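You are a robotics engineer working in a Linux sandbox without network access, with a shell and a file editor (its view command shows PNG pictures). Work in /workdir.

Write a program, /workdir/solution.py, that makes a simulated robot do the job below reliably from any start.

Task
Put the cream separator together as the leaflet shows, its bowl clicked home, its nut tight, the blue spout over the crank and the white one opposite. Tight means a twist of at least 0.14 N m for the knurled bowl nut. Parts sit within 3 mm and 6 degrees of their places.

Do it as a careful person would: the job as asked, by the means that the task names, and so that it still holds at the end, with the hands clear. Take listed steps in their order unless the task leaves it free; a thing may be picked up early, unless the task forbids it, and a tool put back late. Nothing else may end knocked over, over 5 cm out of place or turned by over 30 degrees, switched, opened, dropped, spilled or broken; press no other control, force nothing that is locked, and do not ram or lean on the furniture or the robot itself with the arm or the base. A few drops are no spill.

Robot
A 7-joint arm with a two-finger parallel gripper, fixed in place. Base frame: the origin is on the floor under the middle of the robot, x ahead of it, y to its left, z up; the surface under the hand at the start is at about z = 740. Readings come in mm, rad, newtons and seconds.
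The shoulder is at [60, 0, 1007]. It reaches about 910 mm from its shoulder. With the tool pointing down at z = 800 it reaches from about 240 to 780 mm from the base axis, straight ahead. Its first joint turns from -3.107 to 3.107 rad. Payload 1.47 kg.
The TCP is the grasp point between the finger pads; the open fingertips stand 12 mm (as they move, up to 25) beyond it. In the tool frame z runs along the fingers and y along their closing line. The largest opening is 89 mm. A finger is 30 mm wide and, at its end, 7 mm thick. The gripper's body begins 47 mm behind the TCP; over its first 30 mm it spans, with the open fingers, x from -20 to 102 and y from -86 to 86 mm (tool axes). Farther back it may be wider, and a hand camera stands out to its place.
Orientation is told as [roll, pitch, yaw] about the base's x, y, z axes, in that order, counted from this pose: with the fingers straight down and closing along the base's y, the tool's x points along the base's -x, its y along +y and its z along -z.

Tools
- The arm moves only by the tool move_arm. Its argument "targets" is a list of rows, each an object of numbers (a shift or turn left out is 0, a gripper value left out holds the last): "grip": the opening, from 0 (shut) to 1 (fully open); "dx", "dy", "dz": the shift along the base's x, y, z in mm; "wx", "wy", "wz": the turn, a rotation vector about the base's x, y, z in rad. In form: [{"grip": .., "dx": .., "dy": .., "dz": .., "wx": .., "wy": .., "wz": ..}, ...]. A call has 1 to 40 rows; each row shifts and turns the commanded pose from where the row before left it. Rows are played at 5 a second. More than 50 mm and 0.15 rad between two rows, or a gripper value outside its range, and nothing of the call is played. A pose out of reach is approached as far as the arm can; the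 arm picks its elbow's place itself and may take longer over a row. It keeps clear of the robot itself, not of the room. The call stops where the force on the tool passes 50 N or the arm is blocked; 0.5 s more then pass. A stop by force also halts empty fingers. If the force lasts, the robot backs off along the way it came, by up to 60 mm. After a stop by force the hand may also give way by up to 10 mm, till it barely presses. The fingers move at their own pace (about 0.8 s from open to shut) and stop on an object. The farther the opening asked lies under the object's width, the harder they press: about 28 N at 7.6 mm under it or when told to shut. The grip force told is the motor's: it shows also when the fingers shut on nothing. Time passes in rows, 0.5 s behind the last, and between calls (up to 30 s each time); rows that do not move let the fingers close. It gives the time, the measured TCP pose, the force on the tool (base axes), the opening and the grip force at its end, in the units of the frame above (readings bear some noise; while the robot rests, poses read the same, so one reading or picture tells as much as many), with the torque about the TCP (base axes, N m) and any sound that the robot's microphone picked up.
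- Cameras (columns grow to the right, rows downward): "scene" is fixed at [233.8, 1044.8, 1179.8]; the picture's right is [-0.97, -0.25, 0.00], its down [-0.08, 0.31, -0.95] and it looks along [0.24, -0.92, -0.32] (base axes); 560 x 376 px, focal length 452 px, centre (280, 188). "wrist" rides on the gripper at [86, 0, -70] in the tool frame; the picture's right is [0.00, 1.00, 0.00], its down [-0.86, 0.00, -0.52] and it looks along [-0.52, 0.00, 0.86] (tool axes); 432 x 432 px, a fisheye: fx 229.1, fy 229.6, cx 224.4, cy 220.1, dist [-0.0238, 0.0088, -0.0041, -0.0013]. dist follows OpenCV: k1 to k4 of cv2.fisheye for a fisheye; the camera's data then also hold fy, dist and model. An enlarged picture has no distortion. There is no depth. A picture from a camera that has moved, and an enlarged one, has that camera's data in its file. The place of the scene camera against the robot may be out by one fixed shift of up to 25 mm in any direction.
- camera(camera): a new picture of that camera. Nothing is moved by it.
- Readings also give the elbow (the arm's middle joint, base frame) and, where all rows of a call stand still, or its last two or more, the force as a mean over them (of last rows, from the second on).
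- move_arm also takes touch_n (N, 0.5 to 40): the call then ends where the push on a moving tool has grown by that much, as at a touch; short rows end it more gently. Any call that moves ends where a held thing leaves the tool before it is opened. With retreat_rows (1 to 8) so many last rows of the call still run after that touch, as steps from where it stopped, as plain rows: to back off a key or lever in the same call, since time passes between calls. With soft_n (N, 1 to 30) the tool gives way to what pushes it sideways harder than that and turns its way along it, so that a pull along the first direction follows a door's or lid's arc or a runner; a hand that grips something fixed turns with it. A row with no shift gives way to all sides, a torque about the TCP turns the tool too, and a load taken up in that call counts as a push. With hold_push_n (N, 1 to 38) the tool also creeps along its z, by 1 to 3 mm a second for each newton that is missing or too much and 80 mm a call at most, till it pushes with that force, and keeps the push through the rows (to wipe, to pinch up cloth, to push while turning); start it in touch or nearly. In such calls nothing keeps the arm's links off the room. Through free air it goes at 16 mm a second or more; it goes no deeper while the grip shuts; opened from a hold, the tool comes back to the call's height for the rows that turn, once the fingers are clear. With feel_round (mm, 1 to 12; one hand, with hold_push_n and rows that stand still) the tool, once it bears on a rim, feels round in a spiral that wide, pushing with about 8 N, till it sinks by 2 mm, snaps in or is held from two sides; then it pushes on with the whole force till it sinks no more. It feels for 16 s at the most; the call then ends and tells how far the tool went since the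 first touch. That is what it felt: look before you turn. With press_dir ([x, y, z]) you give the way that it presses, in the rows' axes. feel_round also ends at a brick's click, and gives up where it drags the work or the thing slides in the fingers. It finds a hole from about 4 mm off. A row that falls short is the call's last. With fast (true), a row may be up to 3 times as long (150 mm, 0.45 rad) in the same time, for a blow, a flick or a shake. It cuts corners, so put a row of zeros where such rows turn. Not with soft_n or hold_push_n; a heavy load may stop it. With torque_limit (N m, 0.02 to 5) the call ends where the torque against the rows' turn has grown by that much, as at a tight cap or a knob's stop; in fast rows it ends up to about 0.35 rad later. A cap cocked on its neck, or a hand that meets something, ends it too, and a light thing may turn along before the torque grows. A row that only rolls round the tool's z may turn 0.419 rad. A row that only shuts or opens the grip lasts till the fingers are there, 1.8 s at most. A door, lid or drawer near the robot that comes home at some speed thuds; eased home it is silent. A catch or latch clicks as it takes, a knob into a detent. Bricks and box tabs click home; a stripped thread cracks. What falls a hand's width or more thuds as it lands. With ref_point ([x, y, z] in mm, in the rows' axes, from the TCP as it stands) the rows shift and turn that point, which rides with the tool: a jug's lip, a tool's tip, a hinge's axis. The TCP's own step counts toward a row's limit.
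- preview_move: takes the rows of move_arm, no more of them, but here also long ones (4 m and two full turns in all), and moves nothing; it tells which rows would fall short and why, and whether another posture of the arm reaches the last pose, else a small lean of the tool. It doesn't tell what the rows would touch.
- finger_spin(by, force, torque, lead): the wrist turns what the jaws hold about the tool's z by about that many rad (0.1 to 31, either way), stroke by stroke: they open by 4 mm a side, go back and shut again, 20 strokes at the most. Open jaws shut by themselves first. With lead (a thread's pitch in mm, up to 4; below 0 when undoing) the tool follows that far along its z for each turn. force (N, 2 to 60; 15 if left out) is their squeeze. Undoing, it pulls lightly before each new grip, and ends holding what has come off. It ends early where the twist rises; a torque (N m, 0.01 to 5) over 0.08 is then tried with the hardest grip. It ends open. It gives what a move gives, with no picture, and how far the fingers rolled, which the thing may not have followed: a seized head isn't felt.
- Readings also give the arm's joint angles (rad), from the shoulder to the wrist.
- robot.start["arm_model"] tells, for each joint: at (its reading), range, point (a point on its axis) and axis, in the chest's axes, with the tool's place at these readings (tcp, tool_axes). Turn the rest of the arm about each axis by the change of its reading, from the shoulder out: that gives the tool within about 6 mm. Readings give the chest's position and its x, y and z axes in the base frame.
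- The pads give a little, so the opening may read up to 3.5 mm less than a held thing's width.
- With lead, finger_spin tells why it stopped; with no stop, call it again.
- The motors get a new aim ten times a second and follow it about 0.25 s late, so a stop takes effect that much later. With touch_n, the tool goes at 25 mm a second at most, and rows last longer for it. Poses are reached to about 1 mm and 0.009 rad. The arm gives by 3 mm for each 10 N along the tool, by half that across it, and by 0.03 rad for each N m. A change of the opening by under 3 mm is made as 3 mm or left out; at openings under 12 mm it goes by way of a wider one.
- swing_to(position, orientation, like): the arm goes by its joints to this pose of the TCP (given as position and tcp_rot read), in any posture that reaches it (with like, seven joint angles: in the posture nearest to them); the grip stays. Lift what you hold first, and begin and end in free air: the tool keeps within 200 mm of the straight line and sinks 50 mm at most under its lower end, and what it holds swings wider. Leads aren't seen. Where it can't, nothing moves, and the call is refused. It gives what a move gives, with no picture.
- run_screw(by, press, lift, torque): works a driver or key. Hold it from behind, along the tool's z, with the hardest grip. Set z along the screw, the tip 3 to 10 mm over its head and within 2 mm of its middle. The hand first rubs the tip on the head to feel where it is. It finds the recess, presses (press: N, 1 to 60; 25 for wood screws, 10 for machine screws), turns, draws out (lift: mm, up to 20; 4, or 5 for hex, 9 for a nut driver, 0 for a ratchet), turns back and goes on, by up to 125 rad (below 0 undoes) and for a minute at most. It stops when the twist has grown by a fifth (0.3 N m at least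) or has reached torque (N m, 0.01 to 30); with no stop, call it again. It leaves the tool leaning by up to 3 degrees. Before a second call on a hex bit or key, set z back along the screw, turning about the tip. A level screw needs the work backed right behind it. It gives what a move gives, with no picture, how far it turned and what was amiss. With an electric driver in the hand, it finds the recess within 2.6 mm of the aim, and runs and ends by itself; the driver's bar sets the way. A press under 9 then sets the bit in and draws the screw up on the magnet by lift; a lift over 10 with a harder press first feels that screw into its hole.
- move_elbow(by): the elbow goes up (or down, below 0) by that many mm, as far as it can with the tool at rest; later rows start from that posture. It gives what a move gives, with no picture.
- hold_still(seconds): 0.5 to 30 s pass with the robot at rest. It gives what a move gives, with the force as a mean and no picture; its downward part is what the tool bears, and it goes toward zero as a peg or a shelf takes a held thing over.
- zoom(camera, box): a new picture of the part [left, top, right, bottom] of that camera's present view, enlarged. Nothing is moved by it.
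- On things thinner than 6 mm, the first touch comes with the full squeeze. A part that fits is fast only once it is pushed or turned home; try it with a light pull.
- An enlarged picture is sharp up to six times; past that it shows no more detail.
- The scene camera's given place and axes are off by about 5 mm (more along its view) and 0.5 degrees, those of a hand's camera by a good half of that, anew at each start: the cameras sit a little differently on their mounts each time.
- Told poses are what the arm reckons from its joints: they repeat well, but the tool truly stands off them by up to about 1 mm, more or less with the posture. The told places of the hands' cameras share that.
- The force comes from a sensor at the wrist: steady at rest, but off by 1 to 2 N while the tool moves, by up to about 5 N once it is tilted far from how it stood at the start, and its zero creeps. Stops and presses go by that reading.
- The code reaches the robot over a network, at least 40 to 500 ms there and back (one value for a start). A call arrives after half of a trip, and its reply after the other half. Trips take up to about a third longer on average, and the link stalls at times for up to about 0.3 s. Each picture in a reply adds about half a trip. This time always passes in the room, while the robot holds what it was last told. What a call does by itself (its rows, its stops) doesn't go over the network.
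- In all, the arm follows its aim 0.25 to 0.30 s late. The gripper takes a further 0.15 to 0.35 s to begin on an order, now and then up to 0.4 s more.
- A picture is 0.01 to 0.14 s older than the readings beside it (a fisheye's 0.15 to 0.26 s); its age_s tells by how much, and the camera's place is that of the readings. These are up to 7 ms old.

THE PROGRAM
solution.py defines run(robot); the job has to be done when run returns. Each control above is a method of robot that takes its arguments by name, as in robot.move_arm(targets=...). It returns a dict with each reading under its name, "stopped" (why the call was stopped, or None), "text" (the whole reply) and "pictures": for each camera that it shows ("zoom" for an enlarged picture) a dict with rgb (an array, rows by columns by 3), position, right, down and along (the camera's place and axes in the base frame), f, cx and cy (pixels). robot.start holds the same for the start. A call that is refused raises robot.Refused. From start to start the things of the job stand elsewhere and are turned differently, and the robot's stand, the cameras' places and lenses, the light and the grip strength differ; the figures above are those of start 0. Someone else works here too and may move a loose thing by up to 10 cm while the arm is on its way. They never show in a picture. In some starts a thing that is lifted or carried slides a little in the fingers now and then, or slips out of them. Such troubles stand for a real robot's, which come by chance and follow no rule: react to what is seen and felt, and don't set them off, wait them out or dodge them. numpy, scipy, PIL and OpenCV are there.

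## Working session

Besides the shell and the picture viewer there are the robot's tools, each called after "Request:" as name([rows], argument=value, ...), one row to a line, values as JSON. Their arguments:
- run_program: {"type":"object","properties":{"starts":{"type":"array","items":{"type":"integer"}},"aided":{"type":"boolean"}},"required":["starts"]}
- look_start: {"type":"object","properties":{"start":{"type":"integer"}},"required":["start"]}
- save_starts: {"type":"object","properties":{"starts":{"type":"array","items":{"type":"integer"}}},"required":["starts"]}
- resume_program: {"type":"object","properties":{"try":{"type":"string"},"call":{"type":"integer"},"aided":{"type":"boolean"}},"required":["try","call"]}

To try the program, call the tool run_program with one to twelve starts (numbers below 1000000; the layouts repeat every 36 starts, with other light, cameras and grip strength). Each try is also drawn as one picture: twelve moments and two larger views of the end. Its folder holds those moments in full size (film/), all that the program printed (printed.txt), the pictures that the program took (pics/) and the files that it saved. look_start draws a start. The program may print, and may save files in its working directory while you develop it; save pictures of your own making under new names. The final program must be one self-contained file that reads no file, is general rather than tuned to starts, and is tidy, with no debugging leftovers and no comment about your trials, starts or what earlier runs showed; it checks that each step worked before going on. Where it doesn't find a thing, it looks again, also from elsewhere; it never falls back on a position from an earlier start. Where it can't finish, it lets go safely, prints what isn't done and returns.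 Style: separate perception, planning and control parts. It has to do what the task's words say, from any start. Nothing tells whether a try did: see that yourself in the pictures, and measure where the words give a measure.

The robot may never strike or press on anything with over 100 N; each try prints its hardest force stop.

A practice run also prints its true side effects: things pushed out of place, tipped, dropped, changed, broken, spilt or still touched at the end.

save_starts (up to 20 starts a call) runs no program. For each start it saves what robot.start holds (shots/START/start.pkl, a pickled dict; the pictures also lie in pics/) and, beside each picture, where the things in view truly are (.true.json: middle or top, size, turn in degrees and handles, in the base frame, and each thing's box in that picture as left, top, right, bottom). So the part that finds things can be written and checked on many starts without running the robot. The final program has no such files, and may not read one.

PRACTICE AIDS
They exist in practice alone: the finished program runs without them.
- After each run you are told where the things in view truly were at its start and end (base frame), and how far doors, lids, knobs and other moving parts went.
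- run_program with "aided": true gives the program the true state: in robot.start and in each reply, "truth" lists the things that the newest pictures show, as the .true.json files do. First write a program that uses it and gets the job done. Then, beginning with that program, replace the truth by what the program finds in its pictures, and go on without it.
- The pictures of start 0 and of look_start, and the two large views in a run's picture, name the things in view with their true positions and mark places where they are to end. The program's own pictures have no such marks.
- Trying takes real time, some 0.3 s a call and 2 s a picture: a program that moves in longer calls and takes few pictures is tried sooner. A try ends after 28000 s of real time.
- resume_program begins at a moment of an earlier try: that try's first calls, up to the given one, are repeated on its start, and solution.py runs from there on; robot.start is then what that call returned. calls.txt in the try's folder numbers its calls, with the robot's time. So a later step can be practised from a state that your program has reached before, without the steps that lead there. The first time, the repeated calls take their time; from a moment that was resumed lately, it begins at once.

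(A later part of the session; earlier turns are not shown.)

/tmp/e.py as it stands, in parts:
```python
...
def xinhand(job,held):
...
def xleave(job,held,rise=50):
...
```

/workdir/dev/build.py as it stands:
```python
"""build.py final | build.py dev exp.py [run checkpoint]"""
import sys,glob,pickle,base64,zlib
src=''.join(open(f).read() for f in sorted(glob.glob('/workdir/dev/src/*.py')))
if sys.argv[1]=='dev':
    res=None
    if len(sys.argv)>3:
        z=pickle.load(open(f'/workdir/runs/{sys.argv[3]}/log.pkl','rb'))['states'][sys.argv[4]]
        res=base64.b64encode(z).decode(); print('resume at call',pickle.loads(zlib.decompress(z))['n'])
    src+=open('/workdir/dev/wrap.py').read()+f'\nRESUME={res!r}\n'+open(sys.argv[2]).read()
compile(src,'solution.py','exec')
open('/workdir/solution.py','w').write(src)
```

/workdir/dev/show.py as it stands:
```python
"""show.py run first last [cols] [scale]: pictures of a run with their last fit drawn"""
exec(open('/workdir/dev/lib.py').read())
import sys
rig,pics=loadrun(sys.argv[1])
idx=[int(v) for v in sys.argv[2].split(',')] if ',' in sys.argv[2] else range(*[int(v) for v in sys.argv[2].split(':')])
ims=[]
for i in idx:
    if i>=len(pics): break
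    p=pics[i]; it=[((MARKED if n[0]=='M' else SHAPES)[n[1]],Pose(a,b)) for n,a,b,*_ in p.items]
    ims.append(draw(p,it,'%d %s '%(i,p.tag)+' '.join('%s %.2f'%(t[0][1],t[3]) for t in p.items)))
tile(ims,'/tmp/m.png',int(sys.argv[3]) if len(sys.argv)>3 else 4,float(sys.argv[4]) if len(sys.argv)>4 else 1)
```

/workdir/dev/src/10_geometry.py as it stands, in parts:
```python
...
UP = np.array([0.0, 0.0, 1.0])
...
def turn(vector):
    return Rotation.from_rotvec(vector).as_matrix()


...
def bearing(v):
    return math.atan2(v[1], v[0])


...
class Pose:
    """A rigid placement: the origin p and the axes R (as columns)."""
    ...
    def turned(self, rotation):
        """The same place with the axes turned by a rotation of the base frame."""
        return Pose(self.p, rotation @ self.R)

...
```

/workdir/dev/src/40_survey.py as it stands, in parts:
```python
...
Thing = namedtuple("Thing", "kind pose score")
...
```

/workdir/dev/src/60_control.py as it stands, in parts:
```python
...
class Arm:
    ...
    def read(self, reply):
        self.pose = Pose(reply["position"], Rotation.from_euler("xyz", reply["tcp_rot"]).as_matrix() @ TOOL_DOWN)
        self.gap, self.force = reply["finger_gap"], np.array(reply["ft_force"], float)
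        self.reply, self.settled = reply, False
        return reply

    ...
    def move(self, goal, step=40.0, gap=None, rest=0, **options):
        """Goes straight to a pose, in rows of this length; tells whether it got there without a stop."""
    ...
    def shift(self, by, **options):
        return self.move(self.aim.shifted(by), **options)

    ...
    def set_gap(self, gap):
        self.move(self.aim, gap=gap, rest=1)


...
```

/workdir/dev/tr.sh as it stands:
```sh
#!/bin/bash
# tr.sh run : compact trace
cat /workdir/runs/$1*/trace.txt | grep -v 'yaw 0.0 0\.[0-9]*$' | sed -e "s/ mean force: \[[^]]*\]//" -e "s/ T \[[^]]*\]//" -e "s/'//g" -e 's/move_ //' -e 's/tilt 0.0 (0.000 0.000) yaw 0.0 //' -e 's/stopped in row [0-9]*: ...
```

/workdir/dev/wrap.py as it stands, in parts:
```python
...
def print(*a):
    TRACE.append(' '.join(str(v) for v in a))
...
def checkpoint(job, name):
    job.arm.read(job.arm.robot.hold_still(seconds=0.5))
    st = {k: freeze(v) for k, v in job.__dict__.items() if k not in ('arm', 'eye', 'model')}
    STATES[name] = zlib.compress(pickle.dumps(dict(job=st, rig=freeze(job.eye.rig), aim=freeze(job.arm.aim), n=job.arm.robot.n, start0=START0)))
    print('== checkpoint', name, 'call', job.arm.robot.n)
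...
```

Request:
resume_program(try="029_start0", call=324)

```text
start 0: the program ran to its end; ended at 775 s after 58 calls; force stops 0; side effects: none; picture: runs/030_start0/film.png
truly, at the start (base frame, mm): bowl ring middle [382.0, 241.0, 753.0], turned -85.0 degrees; disc carrier middle [695.0, 445.0, 762.0], turned 166.0 degrees; separator disc middle [489.0, 449.0, 771.0], turned -92.0 degrees; separator disc middle [487.0, 379.0, 771.0], turned -92.0 degrees; separator disc middle [484.0, 309.0, 771.0], turned -92.0 degrees; separator disc middle [481.0, 239.0, 771.0], turned -92.0 degrees; separator disc middle [573.0, 446.0, 771.0], turned -92.0 degrees; separator disc middle [570.0, 376.0, 771.0], turned -92.0 degrees; separator disc middle [568.0, 306.0, 771.0], turned -92.0 degrees; top disc middle [565.0, 236.0, 777.0], turned -92.0 degrees; bowl hood middle [363.0, 513.0, 768.0], turned -34.0 degrees; skim milk spout middle [480.0, -233.0, 764.0], turned 102.0 degrees; cream spout middle [425.0, -469.0, 756.0], turned 175.0 degrees; float chamber middle [663.0, -139.0, 763.0], turned -8.0 degrees; milk float middle [378.0, 12.0, 750.0], turned 79.0 degrees; milk tank middle [714.0, -445.0, 784.0], turned 153.0 degrees
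truly, at the end (base frame, mm): bowl ring middle [530.0, 0.0, 874.0], turned -124.0 degrees; bowl hood middle [530.0, 0.0, 904.0], turned -50.0 degrees; skim milk spout middle [480.0, -233.0, 764.0], turned 102.0 degrees; cream spout middle [425.0, -469.0, 756.0], turned 175.0 degrees; float chamber middle [663.0, -139.0, 763.0], turned -8.0 degrees; milk float middle [378.0, 12.0, 750.0], turned 79.0 degrees; milk tank middle [714.0, -445.0, 784.0], turned 153.0 degrees; tap plug middle [562.0, 166.0, 804.0], turned -92.0 degrees; bowl bottom middle [530.0, 0.0, 904.0], turned 18.0 degrees; knurled bowl nut middle [530.0, 0.0, 945.0], turned 137.0 degrees; separator crank middle [530.0, -92.0, 774.0], turned to 0.0 degrees (shut 0.0, open 360.0); ring holder middle [382.0, 243.0, 747.0], turned -84.0 degrees; leaflet middle [864.0, -107.0, 873.0], turned -90.0 degrees; disc holder middle [526.0, 308.0, 760.0], turned -92.0 degrees
truly, parts that move: separator crank turns from 0 (shut) to 360 (open) degrees: 0 at the start, 0 to 0 on the way, 0 at the end
```

```bash
cd /workdir && dev/tr.sh 030 330 | grep -v picture | grep -v swing | grep -vE '^ #[0-9]+ \{d: \[[^]]*\]\}' && python3 dev/show.py 030 0:12 6 0.55
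```

```text
-- nut choice [0.39 0.3  0.  ] room 96.1
 #312 {d: [0.0, 0.0, 20.1], g: 45.0} t588 [530.0, 0.4, 1002.4] F [0.0, 0.0, -0.4] gap 45.3 0.0 
seen [791.17 299.13 740.  ] free [791.5  299.24 741.21] was [791. 299. 740.] 0.57 0.54
 #317 {touch_n: 4, d: [0.0, 0.0, -23.0]} t598 [785.9, 297.1, 771.2] F [-0.3, 0.1, -0.1] gap 45.3 0.1 
seen [793.53 304.67 740.  ] free [793.89 304.64 740.86] was [791.17 299.13 740.  ] 0.07 0.19
 #320 {d: [-152.3, -62.3, 164.5], g: 88.8} t603 [633.8, 235.1, 1000.9] F [-0.3, 0.2, 0.0] gap 88.8 0.1 
 #323 {d: [0.0, 0.0, 0.0], g: 88.8} t608 [635.0, 170.1, 1070.0] F [-0.1, 0.2, 0.0] gap 88.8 0.1
-- nut choice [0.44 0.6  0.  ] room 42.9
 #326 {d: [0.0, 0.0, 0.0], g: 45.0} t613 [589.7, 281.3, 1070.0] F [-0.3, 0.2, 0.3] gap 45.5 0.0
seen [828.98 364.08 740.  ] free [829.   364.08 740.13] was [830. 364. 740.] 0.70 0.58
 #331 {touch_n: 4, d: [0.0, 0.0, -23.0]} t623 [819.9, 359.3, 772.5] F [-0.2, 0.2, 0.1] gap 45.5 0.1 
seen [828.86 364.12 740.  ] free [828.86 364.12 739.98] was [828.98 364.08 740.  ] 0.71 0.52
 #333 {d: [0.0, 0.0, 0.0], g: 0.0} t626 [819.9, 359.4, 772.6] F [-0.3, 0.2, 0.3] gap 31.5 28.3
in hand [-10.06  -0.55  32.62] -> [-9.32  0.05 31.67] turn [-0.61 -1.03 -0.42] share 0.50 world [828.97 363.34 811.  ] tilt 1.2 (0.011 0.019) yaw 0.0 tool-told [ 0.41 -0.09  0.5 ]
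spot [ 612. -292.  740.]
 #340 {touch_n: 3, d: [0.0, 0.0, -23.0]} t641 [602.3, -287.5, 772.5] F [-0.1, 0.3, 0.0] gap 31.5 27.5 TOUCH
foot 1.3
 #341 {d: [0.0, 0.0, 0.0], g: 45.0} t643 [602.3, -287.5, 772.5] F [-0.1, 0.0, -0.3] gap 44.9 0.0
-- nut choice [-0.24  0.    0.  ] room 31.7
 #343 {d: [0.0, 0.0, 181.5], g: 45.0} t647 [602.4, -287.1, 1014.3] F [0.0, 0.3, -0.5] gap 44.9 0.1 
seen [ 611.87 -292.21  740.  ] free [ 612.38 -292.34  740.95] was [ 611.97 -292.29  740.  ] 0.77 0.54
 #348 {touch_n: 4, d: [0.0, 0.0, -23.0]} t655 [612.0, -291.9, 767.6] F [-0.2, -0.1, -0.2] gap 44.9 0.1 
seen [ 611.5  -291.92  740.  ] free [ 612.36 -292.11  740.89] was [ 611.87 -292.21  740.  ] 0.64 0.58
 #350 {d: [0.0, 0.0, 0.0], g: 0.0} t658 [612.1, -292.0, 767.9] F [-0.3, -0.2, -0.2] gap 31.5 28.1
in hand [-0.6   0.06 27.9 ] -> [ 0.08 -0.08 26.9 ] turn [ 0.09 -0.21  0.  ] share 0.60 world [531.49   0.24 961.65] tilt 0.3 (0.003 -0.004) yaw 13.9 tool-told [-0.01  0.1  -0.14]
err [-1.48  0.3   0.  ]
in hand [ 0.08 -0.08 26.9 ] -> [ 0.35 -0.18 26.78] turn [0.15 0.25 0.  ] share 0.61 world [530.56   0.61 961.71] tilt 0.2 (-0.004 0.002) yaw 13.9 tool-told [ 0.13 -0.41 -0.11]
err [-0.55 -0.07  0.  ]
in hand [ 0.35 -0.18 26.78] -> [ 0.3  -0.19 26.82] turn [ 0.05 -0.02  0.  ] share 0.60 world [529.62   0.86 962.16] tilt 0.2 (-0.003 0.001) yaw 13.8 tool-told [ 0.34  0.24 -0.12]
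err [ 0.4  -0.33  0.  ]
 #361 {touch_n: 3, d: [0.0, 0.0, -32.1]} t679 [529.5, 0.6, 969.0] F [1.0, 0.3, -1.5] gap 31.5 28.2 TOUCH
foot 202.2
in hand [ 0.3  -0.19 26.82] -> [ 0.43 -0.18 27.1 ] turn [-0.07 -0.01 -0.  ] share 0.61 world [530.03   0.48 941.8 ] tilt 0.2 (-0.003 0.002) yaw 13.8 tool-told [ 0.03 -0.14 -0.1 ]
 #363 hold_ {seconds: 0.5} t681 [529.5, 0.6, 969.0] F [1.0, 0.1, -1.6] gap 31.5 27.6
== checkpoint nuton call 363
 #364 finge {by: 6.28, force: 15, torque: 0.2, lead: 1.25} t711 [530.0, 0.5, 967.2] F [-0.2, 0.2, -0.2] gap 47.6 0.0 | fingers rolled: 6.283 | strokes: 4
in hand [ 0.43 -0.18 27.1 ] -> [ 0.73 -0.14 26.09] turn [0.16 0.76 0.  ] share 0.59 world [530.44   0.63 940.91] tilt 0.5 (-0.008 -0.002) yaw 13.7 tool-told [-0.15  0.12 -0.2 ]
 #366 finge {by: 6.28, force: 15, torque: 0.2, lead: 1.25} t743 [530.2, 1.0, 965.8] F [-0.2, 0.2, -0.1] gap 47.6 0.0 | fingers rolled: 6.283 | strokes: 4
in hand [ 0.73 -0.14 26.09] -> [ 0.64 -0.09 25.96] turn [ 0.08  0.   -0.  ] share 0.60 world [530.87   0.54 939.69] tilt 0.3 (-0.004 0.004) yaw 13.9 tool-told [ 0.27 -0.24 -0.14]
 #368 finge {by: 6.28, force: 15, torque: 0.2, lead: 1.25} t774 [530.3, 1.1, 965.0] F [-0.1, 0.2, -0.1] gap 47.1 0.0 | fingers rolled: 6.283 | strokes: 4
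in hand [ 0.64 -0.09 25.96] -> [ 0.71 -0.27 26.01] turn [0.88 0.35 0.  ] share 0.55 world [531.03   0.49 938.52] tilt 0.8 (-0.014 0.003) yaw 13.9 tool-told [ 0.16 -0.2  -0.47]
```

View /tmp/m.png

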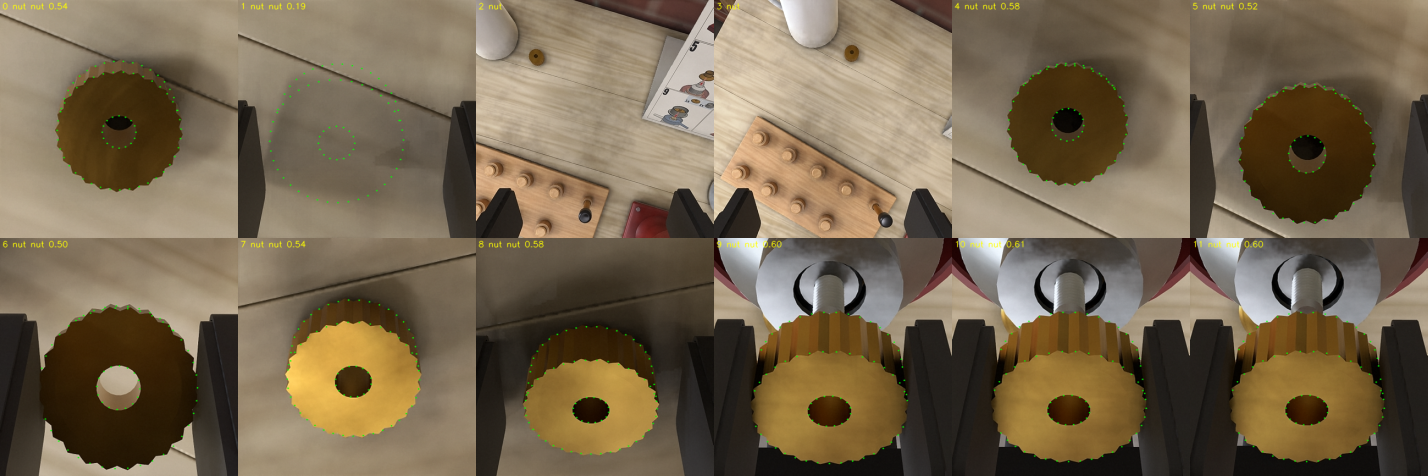

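```bash
cd /workdir && tail -8 runs/030_start0/calls.txt; cat dev/exp1.py > /tmp/e.py && cat >> /tmp/e.py <<'E'
def experiment(job):
    arm,eye=job.arm,job.eye
    arm.aim=arm.pose; held=Thing('nut',Pose([0.7,-0.2,26],job.held.pose.R),1)
    for k in range(3):
        arm.read(arm.robot.finger_spin(by=25,force=15,torque=0.2,lead=1.25)); arm.aim=arm.pose
        print('!',arm.reply['text'].replace('\n',' | ')[-190:]); print('!',[ (k,v) for k,v in arm.reply.items() if k not in ('text','pictures','joint angles','chest axes','elbow','position','chest position','tcp_rot','time','ft_force')])
        held,pose=xinhand(job,held)
    arm.set_gap(0)
    arm.move(arm.aim.turned(turn(-UP*0.3)),torque_limit=0.17)
    xleave(job,held,30)
    checkpoint(job,'nut')
E
python3 dev/build.py dev /tmp/e.py 030_start0 nuton
```

```text
375 679.5 s zoom
376 681.1 s hold_still
377 711.1 s finger_spin
378 711.9 s zoom
379 742.6 s finger_spin
380 743.3 s zoom
381 773.5 s finger_spin
382 774.1 s zoom
resume at call 363
```

Request:
resume_program(try="030_start0", call=381)

```text
start 0: the program ran to its end; ended at 892 s after 12 calls; force stops 0; side effects: none; picture: runs/031_start0/film.png
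truly, at the start (base frame, mm): bowl ring middle [382.0, 241.0, 753.0], turned -85.0 degrees; disc carrier middle [695.0, 445.0, 762.0], turned 166.0 degrees; separator disc middle [489.0, 449.0, 771.0], turned -92.0 degrees; separator disc middle [487.0, 379.0, 771.0], turned -92.0 degrees; separator disc middle [484.0, 309.0, 771.0], turned -92.0 degrees; separator disc middle [481.0, 239.0, 771.0], turned -92.0 degrees; separator disc middle [573.0, 446.0, 771.0], turned -92.0 degrees; separator disc middle [570.0, 376.0, 771.0], turned -92.0 degrees; separator disc middle [568.0, 306.0, 771.0], turned -92.0 degrees; top disc middle [565.0, 236.0, 777.0], turned -92.0 degrees; bowl hood middle [363.0, 513.0, 768.0], turned -34.0 degrees; skim milk spout middle [480.0, -233.0, 764.0], turned 102.0 degrees; cream spout middle [425.0, -469.0, 756.0], turned 175.0 degrees; float chamber middle [663.0, -139.0, 763.0], turned -8.0 degrees; milk float middle [378.0, 12.0, 750.0], turned 79.0 degrees; milk tank middle [714.0, -445.0, 784.0], turned 153.0 degrees
truly, at the end (base frame, mm): bowl ring middle [530.0, 0.0, 874.0], turned -124.0 degrees; bowl hood middle [530.0, 0.0, 904.0], turned -50.0 degrees; skim milk spout middle [480.0, -233.0, 764.0], turned 102.0 degrees; cream spout middle [425.0, -469.0, 756.0], turned 175.0 degrees; float chamber middle [663.0, -139.0, 763.0], turned -8.0 degrees; milk float middle [378.0, 12.0, 750.0], turned 79.0 degrees; milk tank middle [714.0, -445.0, 784.0], turned 153.0 degrees; tap plug middle [562.0, 166.0, 804.0], turned -92.0 degrees; bowl bottom middle [530.0, 0.0, 904.0], turned 18.0 degrees; knurled bowl nut middle [530.0, 0.0, 941.0], turned 130.0 degrees; separator crank middle [530.0, -92.0, 774.0], turned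 to 0.0 degrees (shut 0.0, open 360.0); ring holder middle [382.0, 243.0, 747.0], turned -84.0 degrees; leaflet middle [864.0, -107.0, 873.0], turned -90.0 degrees; disc holder middle [526.0, 308.0, 760.0], turned -92.0 degrees
truly, parts that move: separator crank turns from 0 (shut) to 360 (open) degrees: 0 at the start, 0 to 0 on the way, 0 at the end
! 026, 1.094, 2.635] | elbow: [115.8, 1.0, 1298.9] | chest position: [0.0, -0.1, 1007.0] | chest axes: [[1.0, 0.0, 0.0], [0.0, 1.0, 0.0], [0.0, 0.0, 1.0]] | fingers rolled: 18.326 | strokes: 7
! [('stopped', None), ('mean force', [-0.09, 0.13, -0.23]), ('torque', [-0.02, 0.01, 0.03]), ('finger_gap', 47.1), ('grasp_force', 0.0), ('fingers rolled', 18.326), ('strokes', 7)]
! ion: [0.0, -0.1, 1007.0] | chest axes: [[1.0, 0.0, 0.0], [0.0, 1.0, 0.0], [0.0, 0.0, 1.0]] | fingers rolled: 0.541 | strokes: 2 | stopped: the twist at the wrist rose to the torque asked for
! [('stopped', 'the twist at the wrist rose to the torque asked for'), ('mean force', [-0.22, 0.11, -0.24]), ('torque', [-0.01, -0.04, 0.02]), ('finger_gap', 47.6), ('grasp_force', 0.1), ('fingers rol
! ition: [0.0, -0.1, 1007.0] | chest axes: [[1.0, 0.0, 0.0], [0.0, 1.0, 0.0], [0.0, 0.0, 1.0]] | fingers rolled: 0.0 | strokes: 2 | stopped: the twist at the wrist rose to the torque asked for
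! [('stopped', 'the twist at the wrist rose to the torque asked for'), ('mean force', [-0.22, 0.18, -0.3]), ('torque', [0.0, -0.02, 0.02]), ('finger_gap', 47.6), ('grasp_force', 0.2), ('fingers rolled
! seated nut [  0.3    0.02 193.92] tilt 0.8 (-0.003 -0.013) yaw 155.7 0.61 0.62
```

```bash
cd /workdir && grep -v picture runs/031*/trace.txt | grep -v '^!' | cut -c1-420; tail -1 runs/031*/calls.txt
```

```text
 #364 finge {'by': 25, 'force': 15, 'torque': 0.2, 'lead': 1.25} t842 [530.2, 0.8, 961.8] F [0.0, 0.3, -0.3] T [-0.02, 0.01, 0.03] gap 47.1 0.0 mean force: [-0.09, 0.13, -0.23] | fingers rolled: 18.326 | strokes: 7
in hand [ 0.7 -0.2 26. ] -> [ 0.37  0.01 26.21] turn [-0.45 -0.7   0.  ] share 0.57 world [529.28  -0.25 934.89] tilt 0.9 (-0.001 0.015) yaw -136.0 tool-told [-0.4  -0.26 -0.72]
 #366 finge {'by': 25, 'force': 15, 'torque': 0.2, 'lead': 1.25} t868 [530.2, 0.9, 961.8] F [-0.3, 0.3, -0.1] T [-0.01, -0.04, 0.02] gap 47.6 0.1 mean force: [-0.22, 0.11, -0.24] | fingers rolled: 0.541 | strokes: 2 | stopped: the twist at the wrist rose to the torque asked for
in hand [ 0.37  0.01 26.21] -> [ 0.92  0.02 26.63] turn [0.03 2.62 0.02] share 0.56 world [530.34   1.11 934.63] tilt 0.8 (-0.013 -0.003) yaw 66.6 tool-told [-0.19  0.1  -0.52]
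 #368 finge {'by': 25, 'force': 15, 'torque': 0.2, 'lead': 1.25} t882 [530.2, 0.8, 961.8] F [-0.2, 0.2, -0.3] T [0.0, -0.02, 0.02] gap 47.6 0.2 mean force: [-0.22, 0.18, -0.3] | fingers rolled: 0.0 | strokes: 2 | stopped: the twist at the wrist rose to the torque asked for
in hand [ 0.92  0.02 26.63] -> [ 0.95  0.   26.65] turn [-0.08  0.06  0.  ] share 0.56 world [530.43   1.2  934.4 ] tilt 0.8 (-0.012 -0.005) yaw 66.5 tool-told [-0.03  0.19 -0.73]
 #370 move_ {'d': [0.0, 0.0, 0.0], 'g': 0.0} t885 [530.2, 0.8, 961.9] F [-0.2, 0.3, -0.2] T [-0.01, -0.02, 0.02] gap 31.3 27.4 mean force: [-0.24, 0.2, -0.27]
 #371 move_ {'torque_limit': 0.17, 'd': [0.0, 0.0, 0.0]} t886 [530.2, 0.8, 961.9] F [0.0, 0.2, -0.4] T [0.03, 0.01, -0.04] gap 31.3 27.9 stopped in row 2: the torque grew by the amount asked; the commanded pose is now the measured one
 #372 move_ {'d': [0.0, 0.0, 0.0], 'g': 40.8} t888 [530.2, 0.8, 961.9] F [-0.2, 0.1, -0.3] T [0.01, -0.02, 0.01] gap 40.5 0.1 mean force: [-0.1, 0.09, -0.29]
 #373 move_ {'d': [0.0, 0.0, 41.0]} t889 [529.9, 0.8, 1002.5] F [-0.5, 0.3, -0.5] T [-0.01, -0.05, 0.03] gap 40.5 0.1 
 #375 hold_ {'seconds': 0.5} t891 [529.9, 0.7, 1002.9] F [-0.2, 0.1, -0.5] T [0.01, -0.02, 0.02] gap 40.5 0.0 mean force: [-0.21, 0.17, -0.43]
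== checkpoint nut call 375
393 891.4 s hold_still
```

```bash
cd /workdir && cat dev/exp1.py > /tmp/e.py && cat >> /tmp/e.py <<'E'
def experiment(job):
    arm,eye=job.arm,job.eye
    arm.shift(-UP*41); arm.set_gap(0)
    arm.read(arm.robot.hold_still(seconds=1))
    for k in range(14):
        arm.move(arm.aim.turned(turn(-UP*(0.015 if k<6 else 0.08))),rest=2)
        print('!',k,'yaw %.3f'%bearing(arm.pose.R[:,0]),arm.reply['torque'],arm.reply.get('heard'))
        if abs(arm.reply['torque'][2])>0.9: break
E
python3 dev/build.py dev /tmp/e.py 031_start0 nut
```

```text
resume at call 375
```

Request:
resume_program(try="031_start0", call=393)

```text
start 0: the program ran to its end; ended at 920 s after 17 calls; force stops 0; side effects: sep nut is still touched; picture: runs/032_start0/film.png
truly, at the start (base frame, mm): bowl ring middle [382.0, 241.0, 753.0], turned -85.0 degrees; disc carrier middle [695.0, 445.0, 762.0], turned 166.0 degrees; separator disc middle [489.0, 449.0, 771.0], turned -92.0 degrees; separator disc middle [487.0, 379.0, 771.0], turned -92.0 degrees; separator disc middle [484.0, 309.0, 771.0], turned -92.0 degrees; separator disc middle [481.0, 239.0, 771.0], turned -92.0 degrees; separator disc middle [573.0, 446.0, 771.0], turned -92.0 degrees; separator disc middle [570.0, 376.0, 771.0], turned -92.0 degrees; separator disc middle [568.0, 306.0, 771.0], turned -92.0 degrees; top disc middle [565.0, 236.0, 777.0], turned -92.0 degrees; bowl hood middle [363.0, 513.0, 768.0], turned -34.0 degrees; skim milk spout middle [480.0, -233.0, 764.0], turned 102.0 degrees; cream spout middle [425.0, -469.0, 756.0], turned 175.0 degrees; float chamber middle [663.0, -139.0, 763.0], turned -8.0 degrees; milk float middle [378.0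, 12.0, 750.0], turned 79.0 degrees; milk tank middle [714.0, -445.0, 784.0], turned 153.0 degrees
truly, at the end (base frame, mm): bowl ring middle [530.0, 0.0, 874.0], turned -124.0 degrees; bowl hood middle [530.0, 0.0, 904.0], turned -50.0 degrees; skim milk spout middle [480.0, -233.0, 764.0], turned 102.0 degrees; cream spout middle [425.0, -469.0, 756.0], turned 175.0 degrees; float chamber middle [663.0, -139.0, 763.0], turned -8.0 degrees; milk float middle [378.0, 12.0, 750.0], turned 79.0 degrees; milk tank middle [714.0, -445.0, 784.0], turned 153.0 degrees; tap plug middle [562.0, 166.0, 804.0], turned -92.0 degrees; bowl bottom middle [530.0, 0.0, 904.0], turned 18.0 degrees; knurled bowl nut middle [530.0, 0.0, 941.0], turned 130.0 degrees; separator crank middle [530.0, -92.0, 774.0], turned to 0.0 degrees (shut 0.0, open 360.0); ring holder middle [382.0, 243.0, 747.0], turned -84.0 degrees; leaflet middle [864.0, -107.0, 873.0], turned -90.0 degrees; disc holder middle [526.0, 308.0, 760.0], turned -92.0 degrees
truly, parts that move: separator crank turns from 0 (shut) to 360 (open) degrees: 0 at the start, 0 to 0 on the way, 0 at the end
! 0 yaw 0.911 [0.0, -0.02, 0.27] None
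! 1 yaw 0.899 [0.0, -0.03, 0.52] None
! 2 yaw 0.884 [0.01, -0.02, 0.51] None
! 3 yaw 0.866 [0.02, 0.0, 0.43] None
! 4 yaw 0.852 [0.0, -0.01, 0.44] None
! 5 yaw 0.838 [0.02, 0.01, 0.41] None
! 6 yaw 0.754 [0.03, -0.02, 0.34] None
! 7 yaw 0.673 [0.02, -0.03, 0.26] None
! 8 yaw 0.589 [0.02, -0.02, 0.15] None
! 9 yaw 0.508 [0.0, 0.0, 0.07] None
! 10 yaw 0.435 [0.03, -0.03, 0.38] None
! 11 yaw 0.360 [0.02, -0.02, 0.5] None
! 12 yaw 0.273 [0.01, -0.03, 0.39] None
! 13 yaw 0.196 [0.01, -0.03, 0.31] None
```

```bash
cd /workdir && grep -E 'hold_|heard|stopped' runs/032*/trace.txt | cut -c1-250
```

```text
 #378 hold_ {'seconds': 1} t897 [530.3, 0.8, 962.2] F [-0.8, 0.7, -0.1] T [0.02, 0.0, 0.04] gap 31.3 27.8 mean force: [-0.81, 0.57, -0.11]
```

```bash
cd /workdir && ls && ls dev dev/src && wc -l dev/src/*.py
```

```text
dev
pics
runs
shots
solution.py
start0
dev:
base.py
build.py
cam0.npy
exp1.py
geo.py
kin_tmp.py
lib.py
measure.py
mont.py
show.py
src
tr.sh
vis_tmp.py
wrap.py

dev/src:
10_geometry.py
20_models.py
30_vision.py
40_survey.py
50_planning.py
60_control.py
70_job.py
   94 dev/src/10_geometry.py
  185 dev/src/20_models.py
  281 dev/src/30_vision.py
  154 dev/src/40_survey.py
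  160 dev/src/50_planning.py
   99 dev/src/60_control.py
   88 dev/src/70_job.py
 1061 total
```

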